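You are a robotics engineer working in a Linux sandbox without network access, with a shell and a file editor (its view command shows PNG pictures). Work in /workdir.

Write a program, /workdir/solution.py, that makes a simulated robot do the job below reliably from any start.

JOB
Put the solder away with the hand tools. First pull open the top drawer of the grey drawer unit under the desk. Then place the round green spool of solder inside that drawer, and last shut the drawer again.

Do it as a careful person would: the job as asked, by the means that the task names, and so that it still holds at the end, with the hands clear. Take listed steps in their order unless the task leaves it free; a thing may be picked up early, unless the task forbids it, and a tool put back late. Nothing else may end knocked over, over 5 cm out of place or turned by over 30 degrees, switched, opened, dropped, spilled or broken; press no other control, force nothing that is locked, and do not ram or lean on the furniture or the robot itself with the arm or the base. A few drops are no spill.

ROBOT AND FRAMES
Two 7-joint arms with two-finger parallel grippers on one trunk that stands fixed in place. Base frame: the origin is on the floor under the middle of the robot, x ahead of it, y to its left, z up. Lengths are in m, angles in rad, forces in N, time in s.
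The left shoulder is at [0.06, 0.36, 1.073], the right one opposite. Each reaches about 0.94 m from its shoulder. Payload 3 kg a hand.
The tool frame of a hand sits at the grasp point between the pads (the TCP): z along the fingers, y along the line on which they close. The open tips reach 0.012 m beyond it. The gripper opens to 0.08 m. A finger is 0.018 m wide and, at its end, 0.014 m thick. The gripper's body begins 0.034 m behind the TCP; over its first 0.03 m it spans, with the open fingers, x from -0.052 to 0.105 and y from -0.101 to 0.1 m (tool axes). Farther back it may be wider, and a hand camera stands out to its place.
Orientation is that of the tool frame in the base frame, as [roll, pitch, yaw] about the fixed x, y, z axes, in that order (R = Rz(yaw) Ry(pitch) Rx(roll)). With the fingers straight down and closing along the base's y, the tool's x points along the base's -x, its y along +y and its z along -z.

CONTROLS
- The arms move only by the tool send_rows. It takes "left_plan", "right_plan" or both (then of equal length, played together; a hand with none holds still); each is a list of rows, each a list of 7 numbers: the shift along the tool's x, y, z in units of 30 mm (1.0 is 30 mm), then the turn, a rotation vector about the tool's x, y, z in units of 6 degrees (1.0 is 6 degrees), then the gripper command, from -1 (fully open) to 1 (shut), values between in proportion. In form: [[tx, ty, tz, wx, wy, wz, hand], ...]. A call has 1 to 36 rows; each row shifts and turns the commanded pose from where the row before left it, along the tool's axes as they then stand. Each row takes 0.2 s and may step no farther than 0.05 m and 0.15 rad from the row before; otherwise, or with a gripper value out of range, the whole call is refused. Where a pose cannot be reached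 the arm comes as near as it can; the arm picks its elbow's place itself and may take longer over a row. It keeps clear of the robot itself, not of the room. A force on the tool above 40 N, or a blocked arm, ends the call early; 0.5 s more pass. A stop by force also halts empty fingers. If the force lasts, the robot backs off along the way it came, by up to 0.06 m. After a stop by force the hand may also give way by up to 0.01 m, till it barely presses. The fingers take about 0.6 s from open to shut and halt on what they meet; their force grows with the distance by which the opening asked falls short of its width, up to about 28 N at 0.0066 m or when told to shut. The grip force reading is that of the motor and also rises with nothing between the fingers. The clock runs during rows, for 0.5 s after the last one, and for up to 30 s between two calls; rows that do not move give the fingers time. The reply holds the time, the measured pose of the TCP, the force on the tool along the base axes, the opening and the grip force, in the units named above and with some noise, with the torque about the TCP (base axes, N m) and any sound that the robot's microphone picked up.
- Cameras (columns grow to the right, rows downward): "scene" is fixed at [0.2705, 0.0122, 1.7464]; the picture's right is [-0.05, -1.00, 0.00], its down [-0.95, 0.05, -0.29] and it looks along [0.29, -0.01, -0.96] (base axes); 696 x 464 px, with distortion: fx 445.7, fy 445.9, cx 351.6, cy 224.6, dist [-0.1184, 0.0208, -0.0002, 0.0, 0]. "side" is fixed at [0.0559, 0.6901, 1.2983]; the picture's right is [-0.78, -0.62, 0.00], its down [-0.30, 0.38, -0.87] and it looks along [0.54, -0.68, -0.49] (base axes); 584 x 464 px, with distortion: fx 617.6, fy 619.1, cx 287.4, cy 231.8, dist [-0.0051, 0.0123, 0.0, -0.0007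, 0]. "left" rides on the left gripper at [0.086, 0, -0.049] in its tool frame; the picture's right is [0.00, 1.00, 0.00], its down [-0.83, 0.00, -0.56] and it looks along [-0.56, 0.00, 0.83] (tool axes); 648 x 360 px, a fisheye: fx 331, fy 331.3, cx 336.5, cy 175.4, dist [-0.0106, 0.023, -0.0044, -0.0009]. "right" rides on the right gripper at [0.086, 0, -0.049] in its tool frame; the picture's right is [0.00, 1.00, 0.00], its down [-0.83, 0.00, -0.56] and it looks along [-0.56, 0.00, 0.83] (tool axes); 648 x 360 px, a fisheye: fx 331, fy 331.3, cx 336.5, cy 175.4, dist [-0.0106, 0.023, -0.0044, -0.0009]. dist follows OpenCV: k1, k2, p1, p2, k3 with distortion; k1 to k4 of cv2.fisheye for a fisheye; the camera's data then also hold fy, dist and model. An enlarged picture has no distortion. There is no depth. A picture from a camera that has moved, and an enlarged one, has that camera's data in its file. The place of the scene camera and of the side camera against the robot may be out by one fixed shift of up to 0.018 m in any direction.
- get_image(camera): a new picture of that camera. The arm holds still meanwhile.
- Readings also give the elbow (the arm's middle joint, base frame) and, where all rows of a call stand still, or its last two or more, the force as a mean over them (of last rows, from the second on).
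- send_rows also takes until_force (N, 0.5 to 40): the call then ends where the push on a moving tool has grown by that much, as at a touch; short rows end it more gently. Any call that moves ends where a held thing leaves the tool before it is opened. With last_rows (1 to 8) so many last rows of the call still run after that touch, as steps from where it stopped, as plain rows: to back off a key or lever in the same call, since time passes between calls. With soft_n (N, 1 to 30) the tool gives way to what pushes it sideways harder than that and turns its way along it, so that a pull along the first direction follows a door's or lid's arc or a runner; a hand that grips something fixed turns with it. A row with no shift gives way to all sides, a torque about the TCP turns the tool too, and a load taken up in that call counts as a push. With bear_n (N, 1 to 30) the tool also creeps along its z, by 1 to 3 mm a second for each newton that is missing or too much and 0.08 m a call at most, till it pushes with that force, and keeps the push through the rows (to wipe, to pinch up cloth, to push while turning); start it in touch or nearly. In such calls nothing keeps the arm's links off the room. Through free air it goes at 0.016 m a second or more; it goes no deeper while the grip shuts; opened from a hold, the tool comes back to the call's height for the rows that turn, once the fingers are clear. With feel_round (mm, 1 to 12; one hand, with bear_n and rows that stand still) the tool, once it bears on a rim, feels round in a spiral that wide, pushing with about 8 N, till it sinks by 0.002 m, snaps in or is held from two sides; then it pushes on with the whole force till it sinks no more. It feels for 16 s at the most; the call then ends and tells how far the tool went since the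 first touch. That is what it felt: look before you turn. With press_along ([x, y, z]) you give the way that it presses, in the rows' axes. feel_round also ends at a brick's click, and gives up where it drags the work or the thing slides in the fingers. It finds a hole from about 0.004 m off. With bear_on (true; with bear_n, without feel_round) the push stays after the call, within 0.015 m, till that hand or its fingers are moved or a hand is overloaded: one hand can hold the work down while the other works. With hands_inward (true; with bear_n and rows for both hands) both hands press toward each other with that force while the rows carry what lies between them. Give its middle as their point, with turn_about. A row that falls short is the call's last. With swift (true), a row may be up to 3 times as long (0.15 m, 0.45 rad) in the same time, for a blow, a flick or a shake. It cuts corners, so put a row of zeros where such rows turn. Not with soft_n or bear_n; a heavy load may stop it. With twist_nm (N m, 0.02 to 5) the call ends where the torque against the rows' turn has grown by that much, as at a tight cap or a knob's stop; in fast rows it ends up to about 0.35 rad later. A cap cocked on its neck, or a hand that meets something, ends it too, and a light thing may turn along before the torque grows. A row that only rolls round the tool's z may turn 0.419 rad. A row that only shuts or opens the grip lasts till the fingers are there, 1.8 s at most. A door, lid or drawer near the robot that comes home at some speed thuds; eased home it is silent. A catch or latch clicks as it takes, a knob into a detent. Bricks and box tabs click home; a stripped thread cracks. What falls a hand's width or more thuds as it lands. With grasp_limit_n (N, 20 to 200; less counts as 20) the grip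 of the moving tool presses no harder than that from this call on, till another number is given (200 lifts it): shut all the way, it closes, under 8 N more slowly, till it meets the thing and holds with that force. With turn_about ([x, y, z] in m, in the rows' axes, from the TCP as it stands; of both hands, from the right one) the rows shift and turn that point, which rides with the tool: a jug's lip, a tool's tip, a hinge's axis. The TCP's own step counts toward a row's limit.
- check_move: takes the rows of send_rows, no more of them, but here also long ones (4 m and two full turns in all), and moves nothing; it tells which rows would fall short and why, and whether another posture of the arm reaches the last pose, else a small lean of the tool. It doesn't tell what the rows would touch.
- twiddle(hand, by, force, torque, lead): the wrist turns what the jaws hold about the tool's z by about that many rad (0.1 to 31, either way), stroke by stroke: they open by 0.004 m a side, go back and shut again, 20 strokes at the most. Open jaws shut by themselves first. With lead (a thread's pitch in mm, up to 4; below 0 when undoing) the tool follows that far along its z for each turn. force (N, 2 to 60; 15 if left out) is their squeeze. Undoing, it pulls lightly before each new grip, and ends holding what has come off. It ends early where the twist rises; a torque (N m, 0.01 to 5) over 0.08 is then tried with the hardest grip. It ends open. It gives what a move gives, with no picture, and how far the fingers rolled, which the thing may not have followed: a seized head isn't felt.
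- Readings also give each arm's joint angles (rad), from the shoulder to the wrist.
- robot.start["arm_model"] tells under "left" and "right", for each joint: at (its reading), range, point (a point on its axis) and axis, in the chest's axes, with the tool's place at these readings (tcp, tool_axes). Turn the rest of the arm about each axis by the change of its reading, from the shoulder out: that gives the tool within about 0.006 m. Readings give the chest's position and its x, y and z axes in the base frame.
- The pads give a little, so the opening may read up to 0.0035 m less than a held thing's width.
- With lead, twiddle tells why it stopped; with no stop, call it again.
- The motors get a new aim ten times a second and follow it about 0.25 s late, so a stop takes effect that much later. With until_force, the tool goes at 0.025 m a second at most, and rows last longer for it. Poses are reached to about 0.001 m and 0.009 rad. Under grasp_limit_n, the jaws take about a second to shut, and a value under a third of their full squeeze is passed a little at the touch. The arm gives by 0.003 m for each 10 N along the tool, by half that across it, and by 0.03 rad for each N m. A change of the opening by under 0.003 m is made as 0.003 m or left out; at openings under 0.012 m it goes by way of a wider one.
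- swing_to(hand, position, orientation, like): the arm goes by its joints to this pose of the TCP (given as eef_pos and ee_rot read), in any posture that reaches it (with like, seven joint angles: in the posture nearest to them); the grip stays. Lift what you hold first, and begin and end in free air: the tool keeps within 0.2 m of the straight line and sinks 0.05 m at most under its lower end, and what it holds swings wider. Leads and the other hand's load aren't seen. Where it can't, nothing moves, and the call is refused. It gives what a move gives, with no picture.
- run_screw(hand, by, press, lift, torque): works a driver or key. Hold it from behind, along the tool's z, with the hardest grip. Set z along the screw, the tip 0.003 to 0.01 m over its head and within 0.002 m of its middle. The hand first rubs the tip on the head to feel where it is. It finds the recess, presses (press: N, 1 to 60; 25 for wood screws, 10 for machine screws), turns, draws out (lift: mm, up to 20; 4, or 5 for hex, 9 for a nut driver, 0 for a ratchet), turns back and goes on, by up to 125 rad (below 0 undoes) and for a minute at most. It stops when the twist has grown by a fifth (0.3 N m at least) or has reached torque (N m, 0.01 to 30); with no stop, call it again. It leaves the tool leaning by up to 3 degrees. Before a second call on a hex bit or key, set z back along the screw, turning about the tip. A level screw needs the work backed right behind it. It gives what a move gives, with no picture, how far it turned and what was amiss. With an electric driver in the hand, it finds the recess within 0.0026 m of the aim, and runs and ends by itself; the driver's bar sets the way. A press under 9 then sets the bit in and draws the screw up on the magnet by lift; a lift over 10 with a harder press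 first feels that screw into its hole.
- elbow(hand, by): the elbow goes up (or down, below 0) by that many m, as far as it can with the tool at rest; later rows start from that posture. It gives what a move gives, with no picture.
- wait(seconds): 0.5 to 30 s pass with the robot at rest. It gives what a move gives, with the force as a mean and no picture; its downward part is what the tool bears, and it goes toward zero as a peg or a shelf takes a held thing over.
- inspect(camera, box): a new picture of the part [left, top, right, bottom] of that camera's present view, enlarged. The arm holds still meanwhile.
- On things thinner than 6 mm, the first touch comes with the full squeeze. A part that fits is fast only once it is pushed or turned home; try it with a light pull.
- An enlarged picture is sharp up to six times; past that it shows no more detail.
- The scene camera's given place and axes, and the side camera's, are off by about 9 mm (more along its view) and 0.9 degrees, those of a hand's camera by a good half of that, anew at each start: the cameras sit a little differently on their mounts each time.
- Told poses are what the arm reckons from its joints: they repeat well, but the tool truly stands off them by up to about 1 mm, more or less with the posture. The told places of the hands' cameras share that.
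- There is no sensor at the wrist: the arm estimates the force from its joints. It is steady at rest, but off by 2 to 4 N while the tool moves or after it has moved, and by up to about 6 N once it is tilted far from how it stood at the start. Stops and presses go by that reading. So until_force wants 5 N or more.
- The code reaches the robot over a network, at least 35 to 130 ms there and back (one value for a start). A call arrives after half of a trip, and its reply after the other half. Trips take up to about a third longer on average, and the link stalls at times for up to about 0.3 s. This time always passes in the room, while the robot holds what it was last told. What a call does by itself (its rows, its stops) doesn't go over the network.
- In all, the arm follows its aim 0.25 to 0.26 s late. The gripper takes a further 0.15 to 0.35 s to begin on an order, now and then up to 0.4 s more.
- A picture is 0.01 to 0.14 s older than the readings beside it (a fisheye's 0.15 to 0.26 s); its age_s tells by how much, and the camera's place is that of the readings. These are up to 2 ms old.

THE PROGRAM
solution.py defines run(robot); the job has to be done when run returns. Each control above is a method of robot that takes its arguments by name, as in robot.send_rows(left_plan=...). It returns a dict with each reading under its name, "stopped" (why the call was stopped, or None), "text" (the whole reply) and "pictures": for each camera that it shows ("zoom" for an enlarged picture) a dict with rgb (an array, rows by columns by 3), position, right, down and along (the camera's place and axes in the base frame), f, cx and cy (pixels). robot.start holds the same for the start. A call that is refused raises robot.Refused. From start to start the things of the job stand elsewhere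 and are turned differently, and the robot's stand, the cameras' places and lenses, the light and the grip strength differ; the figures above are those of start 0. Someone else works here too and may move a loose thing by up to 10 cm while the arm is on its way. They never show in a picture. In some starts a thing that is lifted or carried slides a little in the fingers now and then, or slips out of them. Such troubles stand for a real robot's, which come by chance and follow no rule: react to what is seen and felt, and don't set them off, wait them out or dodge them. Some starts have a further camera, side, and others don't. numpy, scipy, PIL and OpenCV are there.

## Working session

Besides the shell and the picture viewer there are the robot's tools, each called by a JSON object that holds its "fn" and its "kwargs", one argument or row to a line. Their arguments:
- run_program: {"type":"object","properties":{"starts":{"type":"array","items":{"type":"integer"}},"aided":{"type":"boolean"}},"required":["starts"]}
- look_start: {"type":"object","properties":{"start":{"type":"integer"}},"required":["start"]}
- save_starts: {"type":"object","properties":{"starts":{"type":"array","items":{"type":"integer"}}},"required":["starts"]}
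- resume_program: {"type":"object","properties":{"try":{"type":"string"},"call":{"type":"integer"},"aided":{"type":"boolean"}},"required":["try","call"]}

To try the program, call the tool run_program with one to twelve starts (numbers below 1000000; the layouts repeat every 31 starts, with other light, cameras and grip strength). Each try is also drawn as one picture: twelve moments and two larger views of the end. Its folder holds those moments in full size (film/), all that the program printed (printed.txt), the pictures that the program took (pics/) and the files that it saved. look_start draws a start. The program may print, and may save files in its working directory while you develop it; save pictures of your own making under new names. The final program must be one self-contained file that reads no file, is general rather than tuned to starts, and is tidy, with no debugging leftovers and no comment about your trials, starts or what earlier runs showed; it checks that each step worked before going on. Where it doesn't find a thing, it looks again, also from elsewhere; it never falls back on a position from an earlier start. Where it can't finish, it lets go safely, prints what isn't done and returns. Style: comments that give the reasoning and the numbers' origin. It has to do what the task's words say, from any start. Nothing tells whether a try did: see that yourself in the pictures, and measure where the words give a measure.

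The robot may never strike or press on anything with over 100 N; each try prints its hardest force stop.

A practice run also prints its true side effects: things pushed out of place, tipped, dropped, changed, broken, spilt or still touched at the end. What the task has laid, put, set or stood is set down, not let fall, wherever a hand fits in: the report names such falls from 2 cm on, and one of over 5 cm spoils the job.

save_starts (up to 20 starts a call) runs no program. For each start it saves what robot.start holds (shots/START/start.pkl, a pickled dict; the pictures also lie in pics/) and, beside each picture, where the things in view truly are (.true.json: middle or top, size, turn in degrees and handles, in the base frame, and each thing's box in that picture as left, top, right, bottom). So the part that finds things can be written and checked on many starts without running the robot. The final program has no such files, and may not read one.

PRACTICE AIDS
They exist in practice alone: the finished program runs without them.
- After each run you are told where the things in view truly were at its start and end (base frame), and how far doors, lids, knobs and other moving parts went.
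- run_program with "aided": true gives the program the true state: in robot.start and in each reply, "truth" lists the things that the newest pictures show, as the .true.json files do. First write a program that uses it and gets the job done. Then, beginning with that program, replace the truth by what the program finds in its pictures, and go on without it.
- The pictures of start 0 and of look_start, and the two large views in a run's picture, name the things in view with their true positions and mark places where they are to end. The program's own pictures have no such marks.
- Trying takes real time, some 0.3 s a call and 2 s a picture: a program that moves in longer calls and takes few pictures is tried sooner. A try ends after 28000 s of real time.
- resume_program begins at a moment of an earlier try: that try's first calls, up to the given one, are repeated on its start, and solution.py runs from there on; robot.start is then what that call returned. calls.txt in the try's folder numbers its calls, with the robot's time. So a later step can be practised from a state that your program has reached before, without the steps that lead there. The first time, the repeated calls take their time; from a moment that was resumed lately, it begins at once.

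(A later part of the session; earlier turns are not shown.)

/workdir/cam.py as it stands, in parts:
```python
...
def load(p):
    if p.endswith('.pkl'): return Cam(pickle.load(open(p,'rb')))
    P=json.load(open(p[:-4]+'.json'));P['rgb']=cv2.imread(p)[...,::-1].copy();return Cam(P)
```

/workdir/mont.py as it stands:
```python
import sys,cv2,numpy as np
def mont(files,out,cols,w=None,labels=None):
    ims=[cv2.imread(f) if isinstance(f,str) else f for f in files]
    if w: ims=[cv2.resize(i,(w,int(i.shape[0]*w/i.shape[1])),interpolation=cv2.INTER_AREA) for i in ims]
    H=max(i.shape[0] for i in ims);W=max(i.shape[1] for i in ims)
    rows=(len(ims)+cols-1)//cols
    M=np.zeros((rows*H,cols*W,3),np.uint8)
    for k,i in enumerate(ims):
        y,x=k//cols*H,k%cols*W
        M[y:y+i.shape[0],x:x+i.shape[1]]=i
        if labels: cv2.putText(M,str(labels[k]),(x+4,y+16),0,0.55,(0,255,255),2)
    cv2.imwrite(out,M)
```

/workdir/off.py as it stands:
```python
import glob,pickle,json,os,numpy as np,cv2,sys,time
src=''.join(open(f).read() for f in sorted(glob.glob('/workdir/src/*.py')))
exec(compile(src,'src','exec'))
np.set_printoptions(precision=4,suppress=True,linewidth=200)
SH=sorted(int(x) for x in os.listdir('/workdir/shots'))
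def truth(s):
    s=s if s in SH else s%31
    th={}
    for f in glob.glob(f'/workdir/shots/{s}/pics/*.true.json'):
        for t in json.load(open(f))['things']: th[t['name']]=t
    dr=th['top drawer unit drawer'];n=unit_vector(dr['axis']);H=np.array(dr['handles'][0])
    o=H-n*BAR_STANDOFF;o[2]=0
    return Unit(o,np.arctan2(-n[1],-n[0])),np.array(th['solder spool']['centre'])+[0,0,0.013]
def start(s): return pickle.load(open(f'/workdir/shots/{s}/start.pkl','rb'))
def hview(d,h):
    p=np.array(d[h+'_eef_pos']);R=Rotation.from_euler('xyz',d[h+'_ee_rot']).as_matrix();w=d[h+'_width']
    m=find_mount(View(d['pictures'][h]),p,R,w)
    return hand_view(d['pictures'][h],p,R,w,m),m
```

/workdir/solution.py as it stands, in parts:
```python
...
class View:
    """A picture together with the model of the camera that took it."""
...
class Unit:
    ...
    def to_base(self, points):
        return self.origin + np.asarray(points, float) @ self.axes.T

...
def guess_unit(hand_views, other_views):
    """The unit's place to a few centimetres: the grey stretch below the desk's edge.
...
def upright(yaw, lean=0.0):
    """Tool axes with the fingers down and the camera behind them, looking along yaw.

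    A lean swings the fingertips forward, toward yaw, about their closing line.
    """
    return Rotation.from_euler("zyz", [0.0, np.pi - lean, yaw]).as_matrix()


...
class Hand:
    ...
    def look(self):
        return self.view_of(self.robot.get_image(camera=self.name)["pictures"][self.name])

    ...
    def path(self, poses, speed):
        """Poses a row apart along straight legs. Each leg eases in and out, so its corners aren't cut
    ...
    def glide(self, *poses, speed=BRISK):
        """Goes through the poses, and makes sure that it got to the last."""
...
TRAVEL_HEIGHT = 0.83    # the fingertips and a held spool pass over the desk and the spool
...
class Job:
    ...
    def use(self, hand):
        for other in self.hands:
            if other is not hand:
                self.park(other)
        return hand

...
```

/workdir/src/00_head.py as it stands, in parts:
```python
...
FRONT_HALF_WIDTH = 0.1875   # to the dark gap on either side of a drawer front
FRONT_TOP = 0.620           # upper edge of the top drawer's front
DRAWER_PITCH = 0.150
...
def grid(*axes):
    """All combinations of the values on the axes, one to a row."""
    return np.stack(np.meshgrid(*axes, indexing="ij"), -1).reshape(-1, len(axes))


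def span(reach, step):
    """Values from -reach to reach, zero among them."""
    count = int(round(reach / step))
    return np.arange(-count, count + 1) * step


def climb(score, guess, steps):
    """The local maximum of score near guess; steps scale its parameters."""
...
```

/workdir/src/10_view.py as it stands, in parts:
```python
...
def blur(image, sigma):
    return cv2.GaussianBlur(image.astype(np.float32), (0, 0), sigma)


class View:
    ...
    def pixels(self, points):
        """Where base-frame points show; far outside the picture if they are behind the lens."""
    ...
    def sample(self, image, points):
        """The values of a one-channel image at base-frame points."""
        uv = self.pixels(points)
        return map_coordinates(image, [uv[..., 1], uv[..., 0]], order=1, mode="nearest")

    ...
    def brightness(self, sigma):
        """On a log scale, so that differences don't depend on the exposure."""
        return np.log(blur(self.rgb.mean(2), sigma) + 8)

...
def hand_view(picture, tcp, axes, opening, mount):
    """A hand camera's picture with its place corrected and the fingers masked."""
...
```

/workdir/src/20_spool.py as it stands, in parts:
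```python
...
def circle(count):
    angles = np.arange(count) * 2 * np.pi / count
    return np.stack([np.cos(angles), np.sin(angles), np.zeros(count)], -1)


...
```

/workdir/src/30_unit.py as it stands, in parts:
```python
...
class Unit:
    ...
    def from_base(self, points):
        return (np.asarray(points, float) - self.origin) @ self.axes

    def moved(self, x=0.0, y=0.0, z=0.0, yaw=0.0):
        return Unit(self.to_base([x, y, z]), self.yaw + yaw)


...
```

View /workdir/v/rec.png

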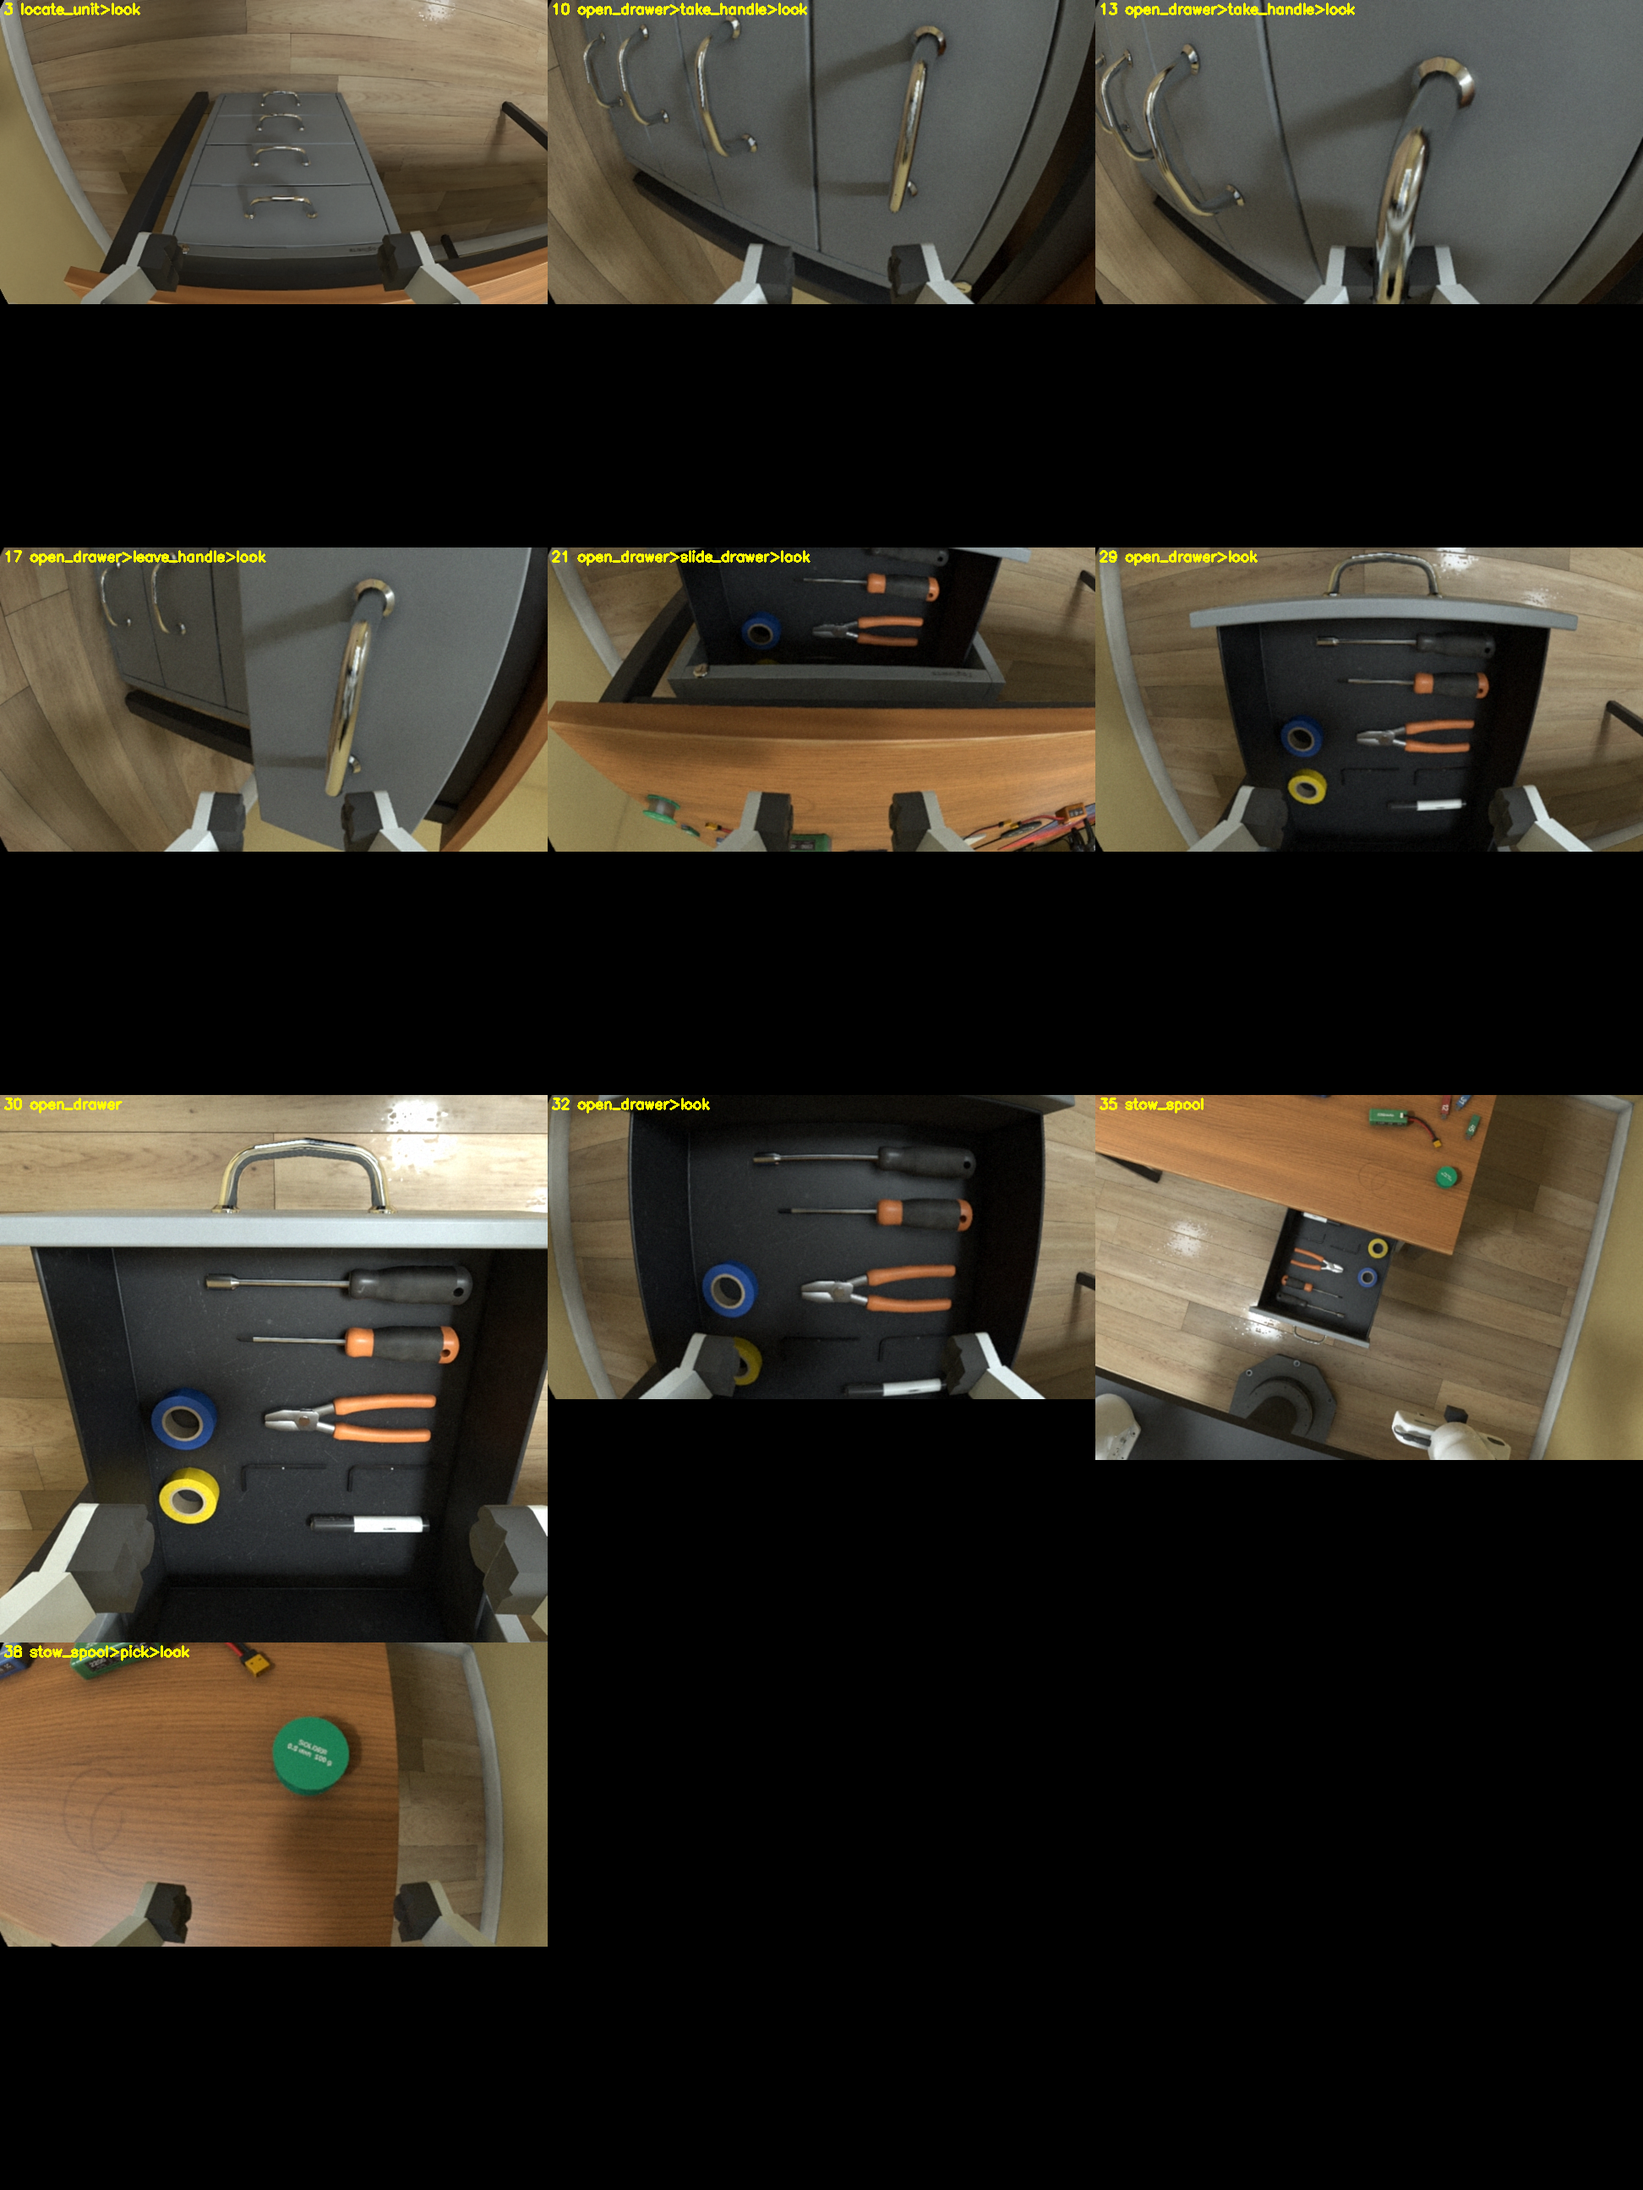

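```bash
cd /workdir && cat > g1.py <<'E'
def _run(robot):
    job = Job(robot)
    fixed = [View(robot.start["pictures"]["scene"])]
    guess = guess_unit([hand.first_view for hand in job.hands], fixed)
    pose = guess.to_base([-0.27, 0.0, TRAVEL_HEIGHT]), upright(guess.yaw)
    hand = job.use(min(job.hands, key=lambda h: np.linalg.norm(h.chain.shoulder - guess.origin)))
    hand.glide(pose)
    hand.look()
    hand.glide((guess.to_base([-0.27, 0.0, 0.95]), upright(guess.yaw)), (guess.to_base([-0.02, -0.05, 0.95]), upright(guess.yaw, 0.1)))
    hand.look()
E
cat src/*.py dev.py g1.py > solution.py
```

```text
(no output)
```

{"fn": "run_program", "kwargs": {
  "starts": [1,2,3,4,7,10,12,16,19,24,29,41],
  "aided": true
}}

```text
start 1: the program ran to its end; ended at 11 s after 5 calls; force stops 0; side effects: none; picture: runs/007_start1/film.png
truly, at the start (base frame, m): top drawer unit drawer middle [0.905, -0.03, 0.523], slid to 0.0 (shut 0.0, open 0.415); solder spool middle [0.753, -0.069, 0.763], turned -121.0 degrees
truly, at the end (base frame, m): top drawer unit drawer middle [0.905, -0.03, 0.523], slid to 0.0 (shut 0.0, open 0.415); solder spool middle [0.753, -0.069, 0.763], turned -121.0 degrees; flight pack middle [1.01, -0.085, 0.768], turned -76.0 degrees; green pack plug middle [0.986, -0.227, 0.754], turned 132.0 degrees; green pack plus lead middle [1.015, -0.178, 0.761]; green pack minus lead middle [1.022, -0.18, 0.761]; flight pack middle [1.036, 0.135, 0.768], turned 94.0 degrees; usb stick middle [1.093, -0.222, 0.755], turned 97.0 degrees
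truly, parts that move: top drawer unit drawer slides from 0 (shut) to 415 (open) mm: 0 at the start, 0 to 0 on the way, 0 at the end

start 2: the program ran to its end; ended at 10 s after 5 calls; force stops 0; side effects: none; picture: runs/007_start2/film.png
truly, at the start (base frame, m): top drawer unit drawer middle [0.905, 0.02, 0.523], slid to 0.0 (shut 0.0, open 0.415); solder spool middle [0.819, -0.216, 0.763], turned -146.0 degrees
truly, at the end (base frame, m): top drawer unit drawer middle [0.905, 0.02, 0.523], slid to 0.0 (shut 0.0, open 0.415); solder spool middle [0.819, -0.216, 0.763], turned -146.0 degrees; flight pack middle [1.01, -0.035, 0.768], turned -76.0 degrees; green pack plug middle [0.986, -0.177, 0.754], turned 132.0 degrees; green pack plus lead middle [1.015, -0.128, 0.761]; green pack minus lead middle [1.022, -0.13, 0.761]; flight pack middle [1.036, 0.185, 0.768], turned 94.0 degrees; usb stick middle [1.093, -0.172, 0.755], turned 97.0 degrees; usb stick middle [1.058, -0.257, 0.755], turned 84.0 degrees
truly, parts that move: top drawer unit drawer slides from 0 (shut) to 415 (open) mm: 0 at the start, 0 to 0 on the way, 0 at the end

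start 3: the program ran to its end; ended at 11 s after 5 calls; force stops 0; side effects: none; picture: runs/007_start3/film.png
truly, at the start (base frame, m): top drawer unit drawer middle [0.855, 0.02, 0.523], slid to 0.0 (shut 0.0, open 0.415); solder spool middle [0.813, 0.038, 0.763], turned -161.0 degrees
truly, at the end (base frame, m): top drawer unit drawer middle [0.855, 0.02, 0.523], slid to 0.0 (shut 0.0, open 0.415); solder spool middle [0.813, 0.038, 0.763], turned -161.0 degrees; flight pack middle [0.96, -0.035, 0.768], turned -76.0 degrees; green pack plug middle [0.936, -0.177, 0.754], turned 132.0 degrees; green pack plus lead middle [0.965, -0.128, 0.761]; green pack minus lead middle [0.972, -0.13, 0.761]; flight pack middle [0.986, 0.185, 0.768], turned 94.0 degrees; usb stick middle [1.043, -0.172, 0.755], turned 97.0 degrees; usb stick middle [1.008, -0.257, 0.755], turned 84.0 degrees
truly, parts that move: top drawer unit drawer slides from 0 (shut) to 415 (open) mm: 0 at the start, 0 to 0 on the way, 0 at the end

start 4: the program ran to its end; ended at 11 s after 5 calls; force stops 0; side effects: none; picture: runs/007_start4/film.png
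truly, at the start (base frame, m): top drawer unit drawer middle [0.905, 0.02, 0.523], slid to 0.0 (shut 0.0, open 0.415); solder spool middle [0.76, -0.093, 0.763], turned 144.0 degrees
truly, at the end (base frame, m): top drawer unit drawer middle [0.905, 0.02, 0.523], slid to 0.0 (shut 0.0, open 0.415); solder spool middle [0.76, -0.093, 0.763], turned 144.0 degrees; flight pack middle [1.01, -0.035, 0.768], turned -76.0 degrees; green pack plug middle [0.986, -0.177, 0.754], turned 132.0 degrees; green pack plus lead middle [1.015, -0.128, 0.761]; green pack minus lead middle [1.022, -0.13, 0.761]; flight pack middle [1.036, 0.185, 0.768], turned 94.0 degrees; usb stick middle [1.093, -0.172, 0.755], turned 97.0 degrees; usb stick middle [1.058, -0.258, 0.755], turned 84.0 degrees
truly, parts that move: top drawer unit drawer slides from 0 (shut) to 415 (open) mm: 0 at the start, 0 to 0 on the way, 0 at the end

start 7: the program ran to its end; ended at 12 s after 5 calls; force stops 0; side effects: none; picture: runs/007_start7/film.png
truly, at the start (base frame, m): top drawer unit drawer middle [0.905, -0.03, 0.523], slid to 0.0 (shut 0.0, open 0.415); solder spool middle [0.82, -0.076, 0.763], turned -134.0 degrees
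truly, at the end (base frame, m): top drawer unit drawer middle [0.905, -0.03, 0.523], slid to 0.0 (shut 0.0, open 0.415); solder spool middle [0.82, -0.076, 0.763], turned -134.0 degrees; flight pack middle [1.01, -0.085, 0.768], turned -76.0 degrees; green pack plug middle [0.986, -0.227, 0.754], turned 132.0 degrees; green pack plus lead middle [1.015, -0.178, 0.761]; green pack minus lead middle [1.022, -0.18, 0.761]; flight pack middle [1.036, 0.135, 0.768], turned 94.0 degrees; usb stick middle [1.093, -0.222, 0.755], turned 97.0 degrees; usb stick middle [1.058, -0.308, 0.755], turned 84.0 degrees
truly, parts that move: top drawer unit drawer slides from 0 (shut) to 415 (open) mm: 0 at the start, 0 to 0 on the way, 0 at the end

start 10: the program ran to its end; ended at 12 s after 5 calls; force stops 0; side effects: none; picture: runs/007_start10/film.png
truly, at the start (base frame, m): top drawer unit drawer middle [0.69, -0.661, 0.523], slid to 0.0 (shut 0.0, open 0.415); solder spool middle [0.448, -0.708, 0.763], turned 123.0 degrees
truly, at the end (base frame, m): top drawer unit drawer middle [0.69, -0.661, 0.523], slid to 0.0 (shut 0.0, open 0.415); solder spool middle [0.448, -0.708, 0.763], turned 123.0 degrees; flight pack middle [0.725, -0.774, 0.768], turned -121.0 degrees; green pack plug middle [0.608, -0.858, 0.754], turned 87.0 degrees; green pack plus lead middle [0.663, -0.844, 0.761]; green pack minus lead middle [0.666, -0.85, 0.761]; flight pack middle [0.899, -0.637, 0.768], turned 49.0 degrees; usb stick middle [0.687, -0.93, 0.755], turned 52.0 degrees; usb stick middle [0.602, -0.966, 0.755], turned 39.0 degrees
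truly, parts that move: top drawer unit drawer slides from 0 (shut) to 415 (open) mm: 0 at the start, 0 to 0 on the way, 0 at the end

start 12: the program ran to its end; ended at 12 s after 5 calls; force stops 0; side effects: none; picture: runs/007_start12/film.png
truly, at the start (base frame, m): top drawer unit drawer middle [0.661, 0.548, 0.523], slid to 0.0 (shut 0.0, open 0.415); solder spool middle [0.807, 0.334, 0.763], turned -22.0 degrees
truly, at the end (base frame, m): top drawer unit drawer middle [0.661, 0.548, 0.523], slid to 0.0 (shut 0.0, open 0.415); solder spool middle [0.807, 0.334, 0.763], turned -22.0 degrees; flight pack middle [0.774, 0.583, 0.768], turned -31.0 degrees; green pack plug middle [0.858, 0.466, 0.754], turned 177.0 degrees; green pack plus lead middle [0.844, 0.521, 0.761]; green pack minus lead middle [0.85, 0.525, 0.761]; flight pack middle [0.637, 0.757, 0.768], turned 139.0 degrees; usb stick middle [0.93, 0.545, 0.755], turned 142.0 degrees; usb stick middle [0.966, 0.46, 0.755], turned 129.0 degrees
truly, parts that move: top drawer unit drawer slides from 0 (shut) to 415 (open) mm: 0 at the start, 0 to 0 on the way, 0 at the end

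start 16: the program ran to its end; ended at 12 s after 5 calls; force stops 0; side effects: none; picture: runs/007_start16/film.png
truly, at the start (base frame, m): top drawer unit drawer middle [0.855, -0.08, 0.523], slid to 0.0 (shut 0.0, open 0.415); solder spool middle [0.718, -0.107, 0.763], turned -168.0 degrees
truly, at the end (base frame, m): top drawer unit drawer middle [0.855, -0.08, 0.523], slid to 0.0 (shut 0.0, open 0.415); solder spool middle [0.718, -0.107, 0.763], turned -168.0 degrees; flight pack middle [0.96, -0.135, 0.768], turned -76.0 degrees; green pack plug middle [0.936, -0.277, 0.754], turned 132.0 degrees; green pack plus lead middle [0.965, -0.228, 0.761]; green pack minus lead middle [0.972, -0.23, 0.761]; flight pack middle [0.986, 0.085, 0.768], turned 94.0 degrees; usb stick middle [1.043, -0.272, 0.755], turned 97.0 degrees; usb stick middle [1.008, -0.357, 0.755], turned 84.0 degrees
truly, parts that move: top drawer unit drawer slides from 0 (shut) to 415 (open) mm: 0 at the start, 0 to 0 on the way, 0 at the end

start 19: the program ran to its end; ended at 12 s after 5 calls; force stops 0; side effects: none; picture: runs/007_start19/film.png
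truly, at the start (base frame, m): top drawer unit drawer middle [0.905, -0.03, 0.523], slid to 0.0 (shut 0.0, open 0.415); solder spool middle [0.842, -0.013, 0.763], turned -166.0 degrees
truly, at the end (base frame, m): top drawer unit drawer middle [0.905, -0.03, 0.523], slid to 0.0 (shut 0.0, open 0.415); solder spool middle [0.842, -0.013, 0.763], turned -166.0 degrees; flight pack middle [1.01, -0.085, 0.768], turned -76.0 degrees; green pack plug middle [0.986, -0.227, 0.754], turned 132.0 degrees; green pack plus lead middle [1.015, -0.178, 0.761]; green pack minus lead middle [1.022, -0.18, 0.761]; flight pack middle [1.036, 0.135, 0.768], turned 94.0 degrees; usb stick middle [1.093, -0.222, 0.755], turned 97.0 degrees
truly, parts that move: top drawer unit drawer slides from 0 (shut) to 415 (open) mm: 0 at the start, 0 to 0 on the way, 0 at the end

start 24: the program ran to its end; ended at 11 s after 5 calls; force stops 0; side effects: none; picture: runs/007_start24/film.png
truly, at the start (base frame, m): top drawer unit drawer middle [0.905, 0.02, 0.523], slid to 0.0 (shut 0.0, open 0.415); solder spool middle [0.861, 0.02, 0.763], turned 80.0 degrees
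truly, at the end (base frame, m): top drawer unit drawer middle [0.905, 0.02, 0.523], slid to 0.0 (shut 0.0, open 0.415); solder spool middle [0.861, 0.02, 0.763], turned 80.0 degrees; flight pack middle [1.01, -0.035, 0.768], turned -76.0 degrees; green pack plug middle [0.986, -0.177, 0.754], turned 132.0 degrees; green pack plus lead middle [1.015, -0.128, 0.761]; green pack minus lead middle [1.022, -0.13, 0.761]; flight pack middle [1.036, 0.185, 0.768], turned 94.0 degrees; usb stick middle [1.093, -0.172, 0.755], turned 97.0 degrees; usb stick middle [1.058, -0.258, 0.755], turned 84.0 degrees
truly, parts that move: top drawer unit drawer slides from 0 (shut) to 415 (open) mm: 0 at the start, 0 to 0 on the way, 0 at the end

start 29: the program ran to its end; ended at 13 s after 5 calls; force stops 0; side effects: none; picture: runs/007_start29/film.png
truly, at the start (base frame, m): top drawer unit drawer middle [0.855, -0.08, 0.523], slid to 0.0 (shut 0.0, open 0.415); solder spool middle [0.72, -0.354, 0.763], turned -26.0 degrees; flight pack middle [0.96, -0.135, 0.768], turned -76.0 degrees; flight pack middle [0.986, 0.085, 0.768], turned 94.0 degrees
truly, at the end (base frame, m): top drawer unit drawer middle [0.855, -0.08, 0.523], slid to 0.0 (shut 0.0, open 0.415); solder spool middle [0.72, -0.354, 0.763], turned -26.0 degrees; flight pack middle [0.96, -0.135, 0.768], turned -76.0 degrees; green pack plug middle [0.936, -0.277, 0.754], turned 132.0 degrees; green pack plus lead middle [0.965, -0.228, 0.761]; green pack minus lead middle [0.972, -0.23, 0.761]; flight pack middle [0.986, 0.085, 0.768], turned 94.0 degrees; usb stick middle [1.043, -0.272, 0.755], turned 97.0 degrees; usb stick middle [1.008, -0.357, 0.755], turned 84.0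 degrees
truly, parts that move: top drawer unit drawer slides from 0 (shut) to 415 (open) mm: 0 at the start, 0 to 0 on the way, 0 at the end

start 41: the program ran to its end; ended at 12 s after 5 calls; force stops 0; side effects: none; picture: runs/007_start41/film.png
truly, at the start (base frame, m): top drawer unit drawer middle [0.69, -0.661, 0.523], slid to 0.0 (shut 0.0, open 0.415); solder spool middle [0.448, -0.708, 0.763], turned 123.0 degrees
truly, at the end (base frame, m): top drawer unit drawer middle [0.69, -0.661, 0.523], slid to 0.0 (shut 0.0, open 0.415); solder spool middle [0.448, -0.708, 0.763], turned 123.0 degrees; flight pack middle [0.725, -0.774, 0.768], turned -121.0 degrees; green pack plug middle [0.608, -0.858, 0.754], turned 87.0 degrees; green pack plus lead middle [0.663, -0.844, 0.761]; green pack minus lead middle [0.666, -0.85, 0.761]; flight pack middle [0.899, -0.637, 0.768], turned 49.0 degrees; usb stick middle [0.687, -0.93, 0.755], turned 52.0 degrees; usb stick middle [0.602, -0.966, 0.755], turned 39.0 degrees
truly, parts that move: top drawer unit drawer slides from 0 (shut) to 415 (open) mm: 0 at the start, 0 to 0 on the way, 0 at the end
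```

```bash
cd /workdir && cat >> off.py <<'E'
def recs(pattern):
    for d in sorted(glob.glob(f'/workdir/runs/{pattern}*')):
        if os.path.exists(d+'/rec.pkl'):
            P=pickle.load(open(d+'/rec.pkl','rb')); s=int(d.split('start')[-1].split('_')[0]); yield d,s,P['start'],P['rec']
_M={}
def rview(d,st,r):
    c=r['cam']
    if r['pose'] is None: return View(r['pic'])
    if (d,c) not in _M: _M[d,c]=hview(st,c)[1]
    p=r['pose']; return hand_view(r['pic'],np.array(p['_eef_pos']),Rotation.from_euler('xyz',p['_ee_rot']).as_matrix(),p['_width'],_M[d,c])
def bgr(v): return cv2.cvtColor(v.rgb.astype(np.uint8),cv2.COLOR_RGB2BGR)
def dots(im,v,pts,col=(0,0,255),k=1):
    for u in v.pixels(pts)*k+(k-1)/2:
        cv2.circle(im,(int(round(u[0]*16)),int(round(u[1]*16))),8,col,-1,cv2.LINE_AA,4)
    return im
from mont import mont
E
python - <<'E'
from off import *
a=[];b=[];L=[]
for d,s,st,R in recs('007'):
    a.append(bgr(rview(d,st,R[0])));b.append(bgr(rview(d,st,R[1])));L.append(s)
mont(a,'v/a.png',3,560,L);mont(b,'v/b.png',3,560,L)
E
```

```text
(no output)
```

View /workdir/v/a.png

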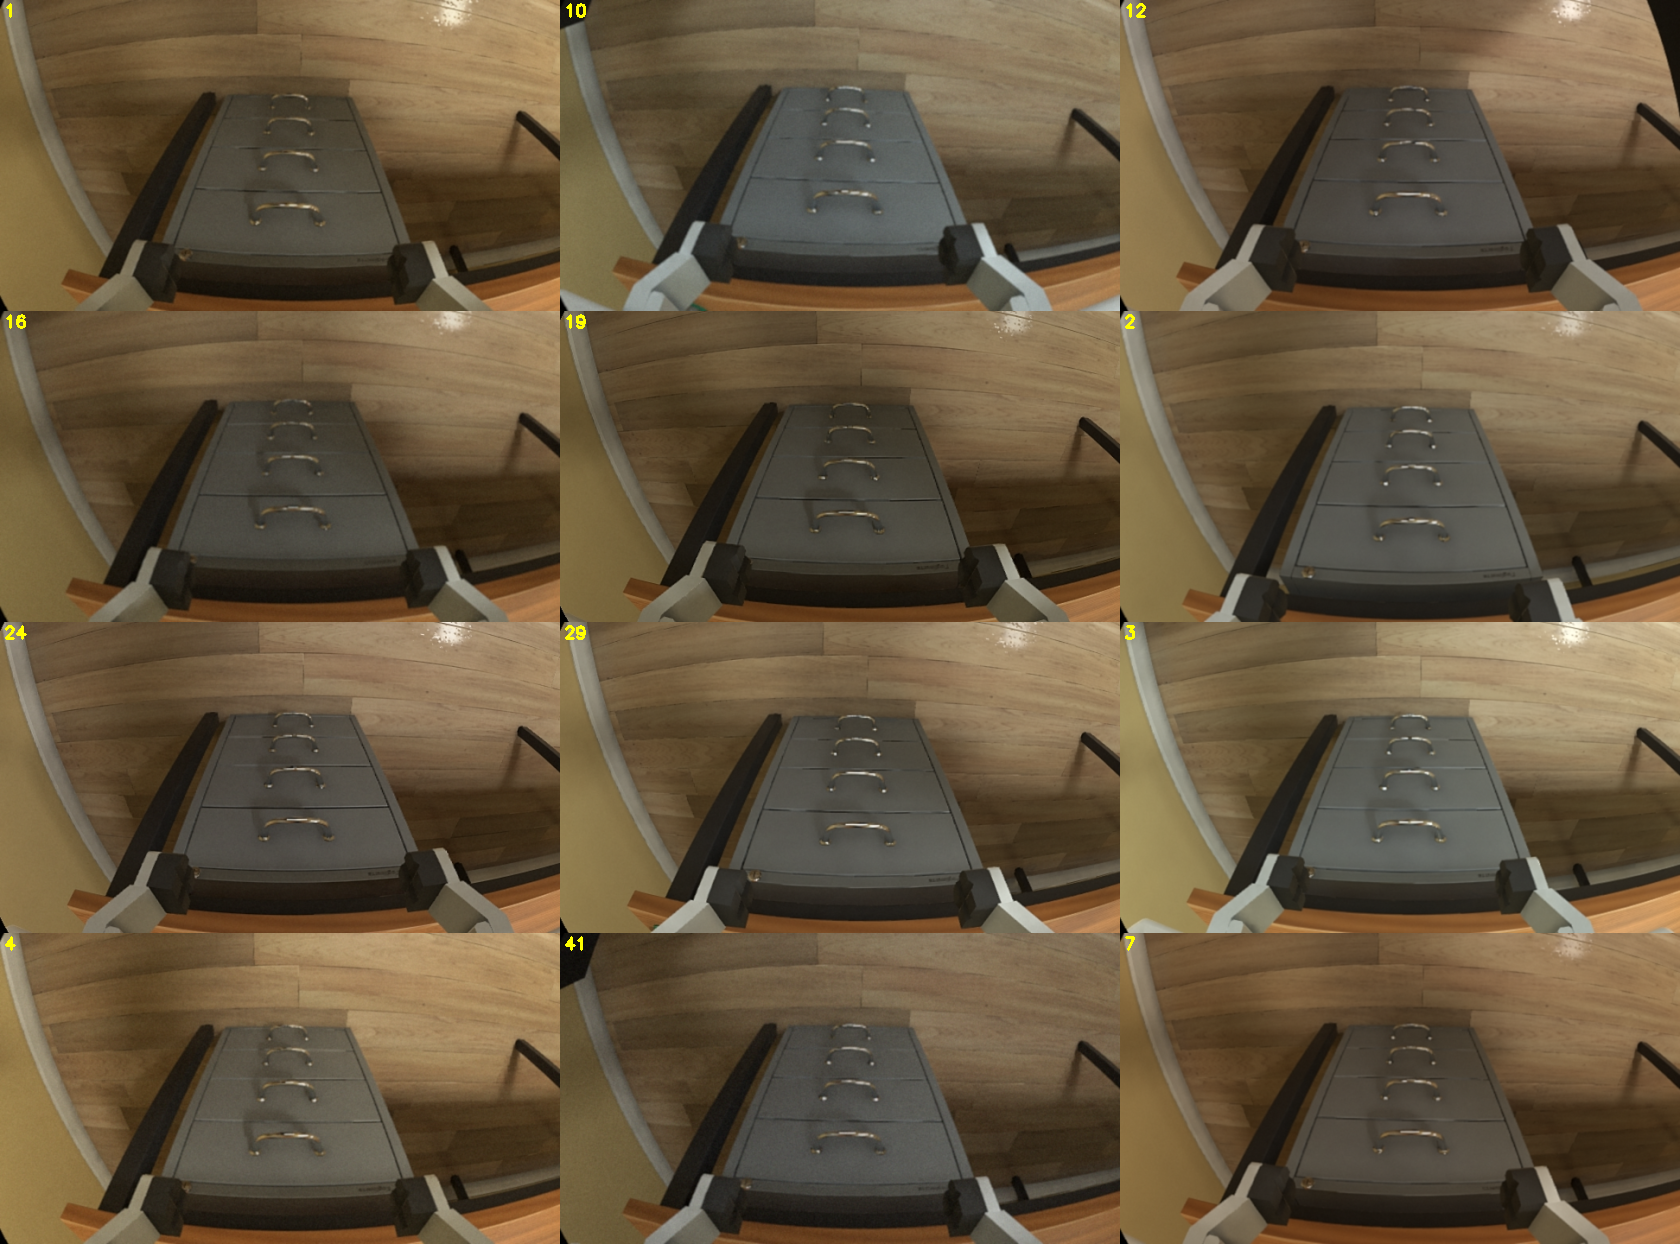

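View /workdir/v/b.png

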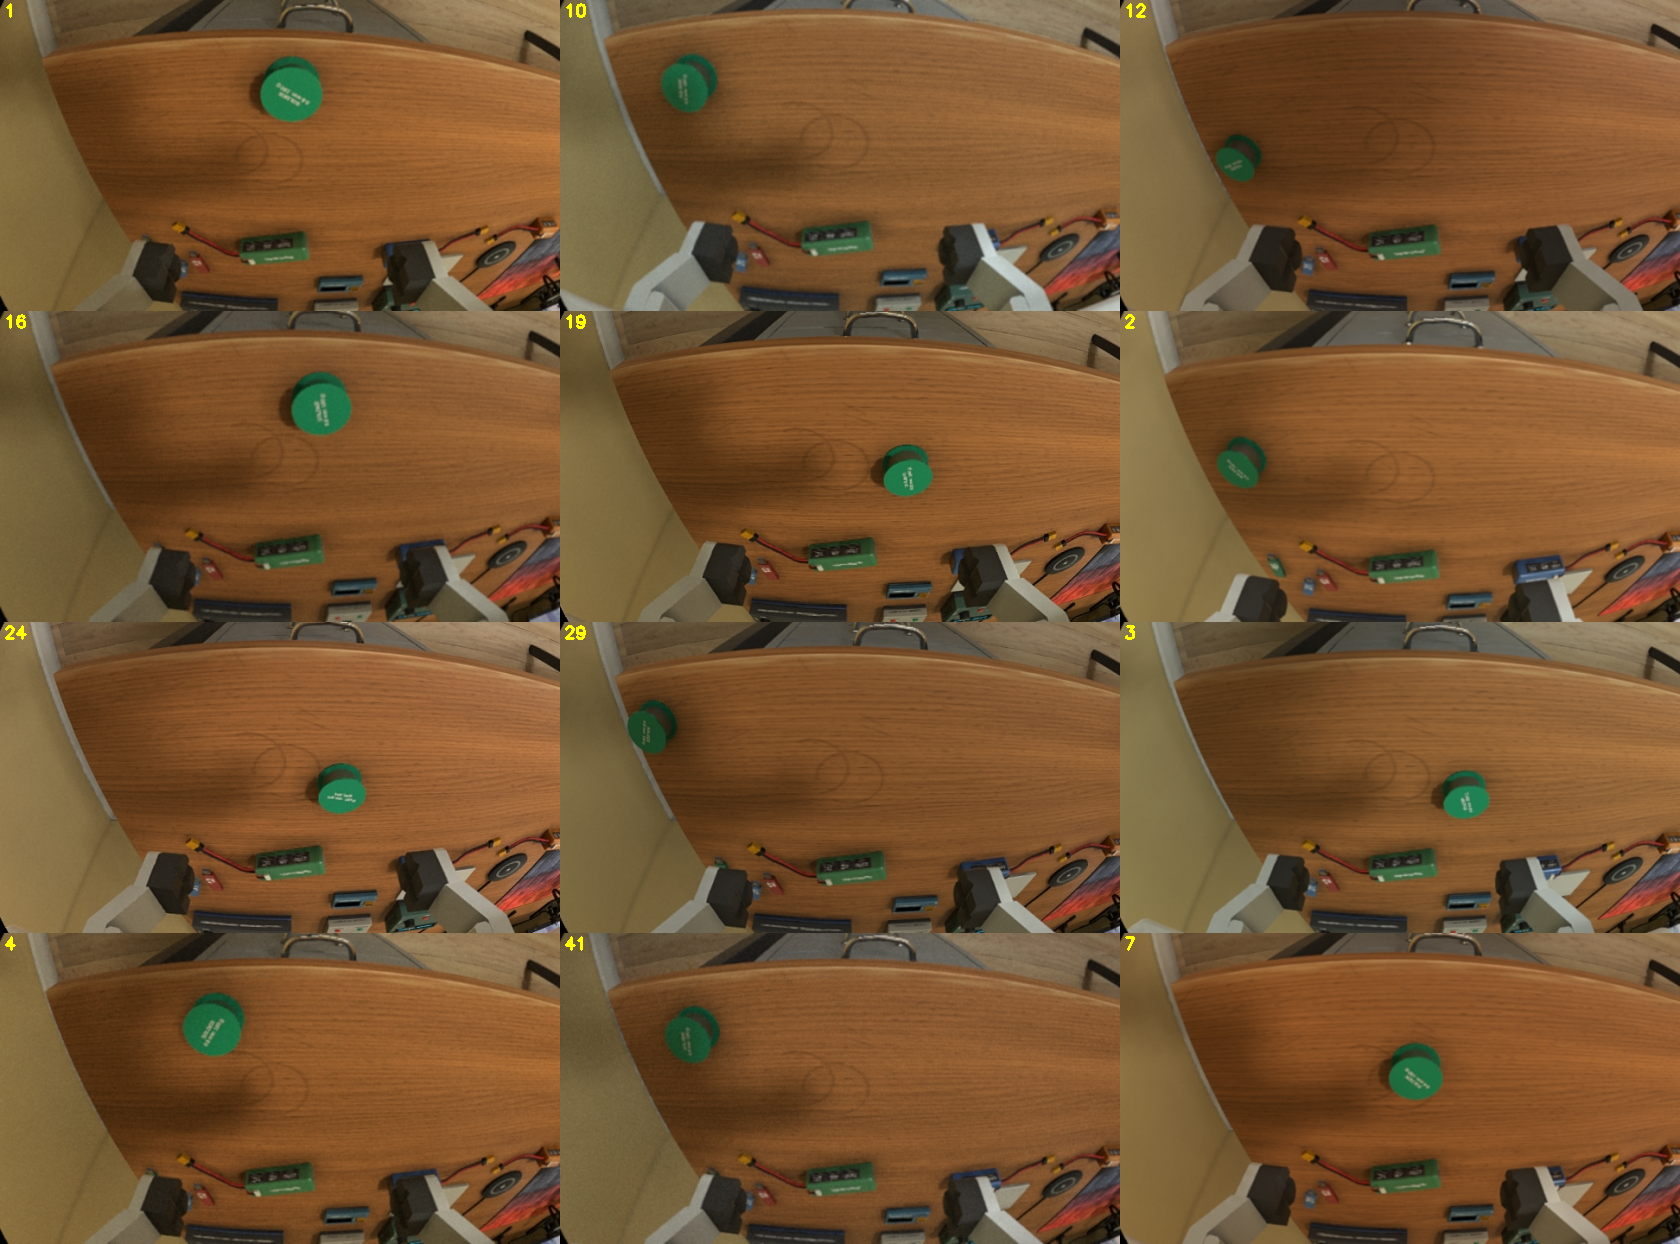

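```bash
cd /workdir && cat > t6.py <<'E'
from off import *
def gaps(z0=0.0):
    z=np.arange(0.10,0.605,0.01)
    up=grid([0.0],[-FRONT_HALF_WIDTH,FRONT_HALF_WIDTH],z)
    lev=grid([0.0],span(0.17,0.01),FRONT_TOP+z0-DRAWER_PITCH*np.arange(0,3))
    return up,lev
def dark(view,s):
    b=view.brightness(0.8)
    return blur(np.clip(cv2.morphologyEx(b,cv2.MORPH_BLACKHAT,np.ones((7,7),np.uint8)),0,0.15),s)
ims=[];rect=[]
for d,s,st,R in recs('007'):
    v=rview(d,st,R[0]);U,_=truth(s)
    up,lev=gaps()
    im=cv2.cvtColor(np.clip(dark(v,0.6)*1700,0,255).astype(np.uint8),cv2.COLOR_GRAY2BGR)
    ims.append(dots(im,v,U.to_base(np.vstack([up,lev])[::3]))[70:330,160:520])
mont(ims,'v/a.png',4)
E
python t6.py
```

```text
(no output)
```

View /workdir/v/a.png

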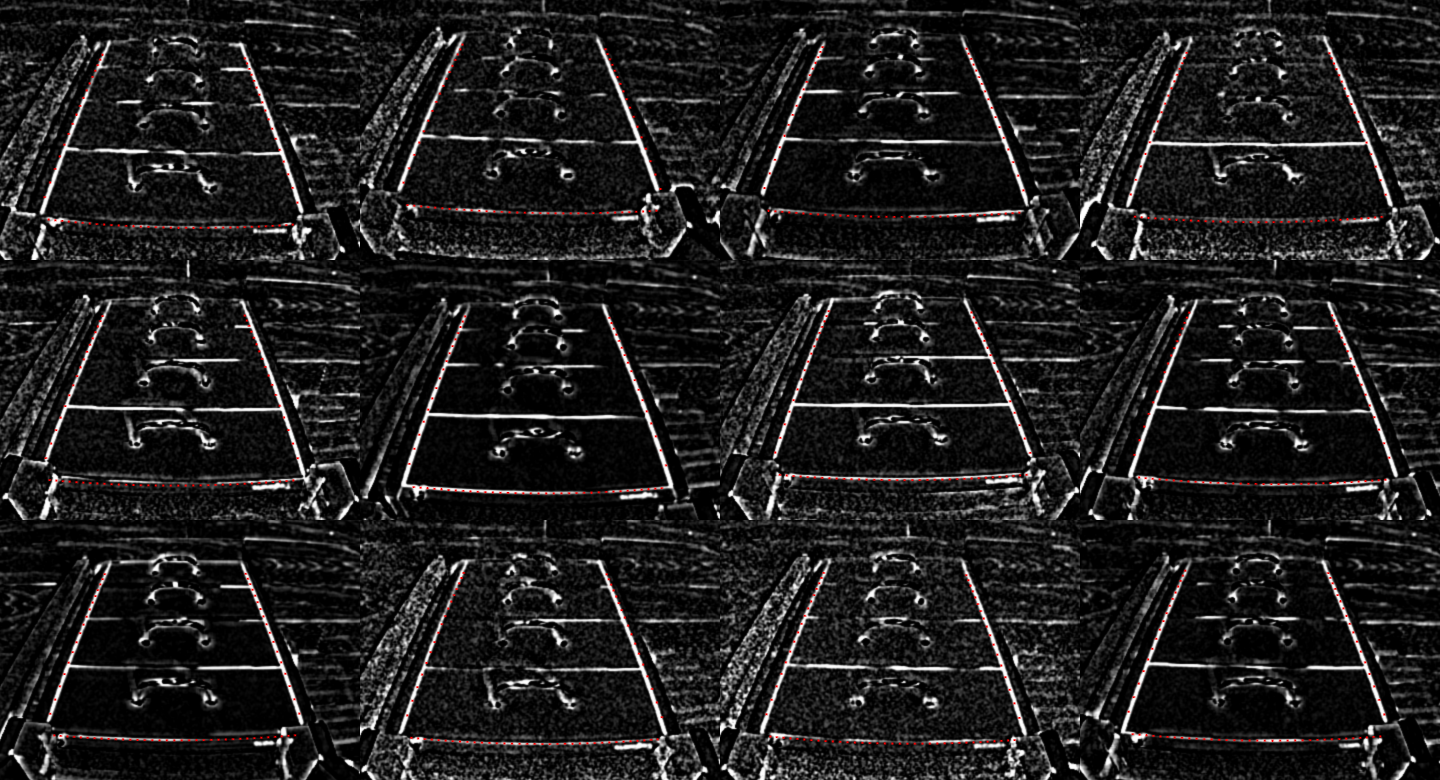

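```bash
cd /workdir && cat >> src/30_unit.py <<'E'
def fit_unit(view, guess):
    """The unit's place to a few millimetres, from the dark gaps round its shut fronts, or None."""
    upright_gaps = grid([0.0], [-FRONT_HALF_WIDTH, FRONT_HALF_WIDTH], np.arange(0.10, FRONT_TOP, 0.01))
    level_gaps = grid([0.0], span(0.17, 0.01), FRONT_TOP + 0.002 - DRAWER_PITCH * np.arange(3))
    gaps = np.vstack([upright_gaps, level_gaps])
    # How much darker a pixel is than its surroundings, limited so that no single edge outvotes the gaps.
    lines = np.clip(cv2.morphologyEx(view.brightness(0.8), cv2.MORPH_BLACKHAT, np.ones((7, 7))), 0, 0.15)
    lines *= view.clear

    def placed(change):
        return guess.moved(change[0], change[1], yaw=change[2])

    def match(image):
        return lambda change: view.sample(image, placed(change).to_base(gaps)).mean()

    change = max(grid(span(0.04, 0.004), span(0.048, 0.004), span(0.08, 0.02)), key=match(blur(lines, 2.0)))
    unit = placed(climb(match(blur(lines, 1.5)), change, [0.002, 0.002, 0.01]))
    # Both upright gaps have to stand out from the plain steel 12 mm beside them for most of their length.
    on, beside = (view.sample(blur(lines, 1.5), unit.to_base(upright_gaps * [1, share, 1])) for share in (1, 0.935))
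    return unit if (on > 1.5 * beside).reshape(2, -1).mean(1).min() > 0.5 else None


E
cat > t7.py <<'E'
from off import *
for d,s,st,R in list(recs('006'))+list(recs('007')):
    v=rview(d,st,R[0]);U,_=truth(s)
    hv=[hview(st,h)[0] for h in ('left','right')]
    g=guess_unit(hv,[View(st['pictures']['scene'])])
    t=time.time();u=fit_unit(v,g);t=time.time()-t
    print(s,R[0]['cam'],'guess',U.from_base(g.origin)[:2]*1000,np.degrees(g.yaw-U.yaw).round(1),'fit',None if u is None else ((U.from_base(u.origin)[:2]*1000).round(1),np.degrees(u.yaw-U.yaw).round(2)),round(t,1))
E
python t7.py
```

```text
8 left guess [-15.   0.] 0.0 fit (array([-4.6, -8.2]), np.float64(0.68)) 0.3
1 right guess [-13.7089   6.0306] 2.0 fit (array([-0.6,  4.2]), np.float64(-0.27)) 0.3
10 right guess [ 4.8132 -2.0569] 2.0 fit (array([ 1.8, -5.3]), np.float64(-0.43)) 0.3
12 left guess [-3.1668  2.2207] 1.0 fit (array([-1.2, -0.4]), np.float64(-0.3)) 0.3
16 right guess [-5.  0.] 0.0 fit (array([-6.3,  1.2]), np.float64(-0.24)) 0.3
19 right guess [-15.  10.] 0.0 fit (array([-4.6,  4.8]), np.float64(-0.71)) 0.3
2 left guess [-15.1135  -6.998 ] 1.0 fit (array([ 0.6, -0.2]), np.float64(-0.51)) 0.3
24 left guess [-5.115  -6.8234] 1.0 fit (array([-0.9, -1. ]), np.float64(-0.05)) 0.3
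29 right guess [-3.3621 -7.6808] 1.0 fit (array([1.7, 4.7]), np.float64(-0.46)) 0.3
3 left guess [-5.  0.] 0.0 fit (array([0. , 2.1]), np.float64(-0.97)) 0.3
4 left guess [-5.2895  3.175 ] 1.0 fit (array([ 0.9, -3.9]), np.float64(0.23)) 0.3
41 right guess [-5.3364  3.5416] 1.0 fit (array([-2.7,  3.7]), np.float64(-0.71)) 0.3
7 right guess [-4.2424 -6.8158] 1.0 fit (array([1.5, 1.3]), np.float64(-0.63)) 0.3
```

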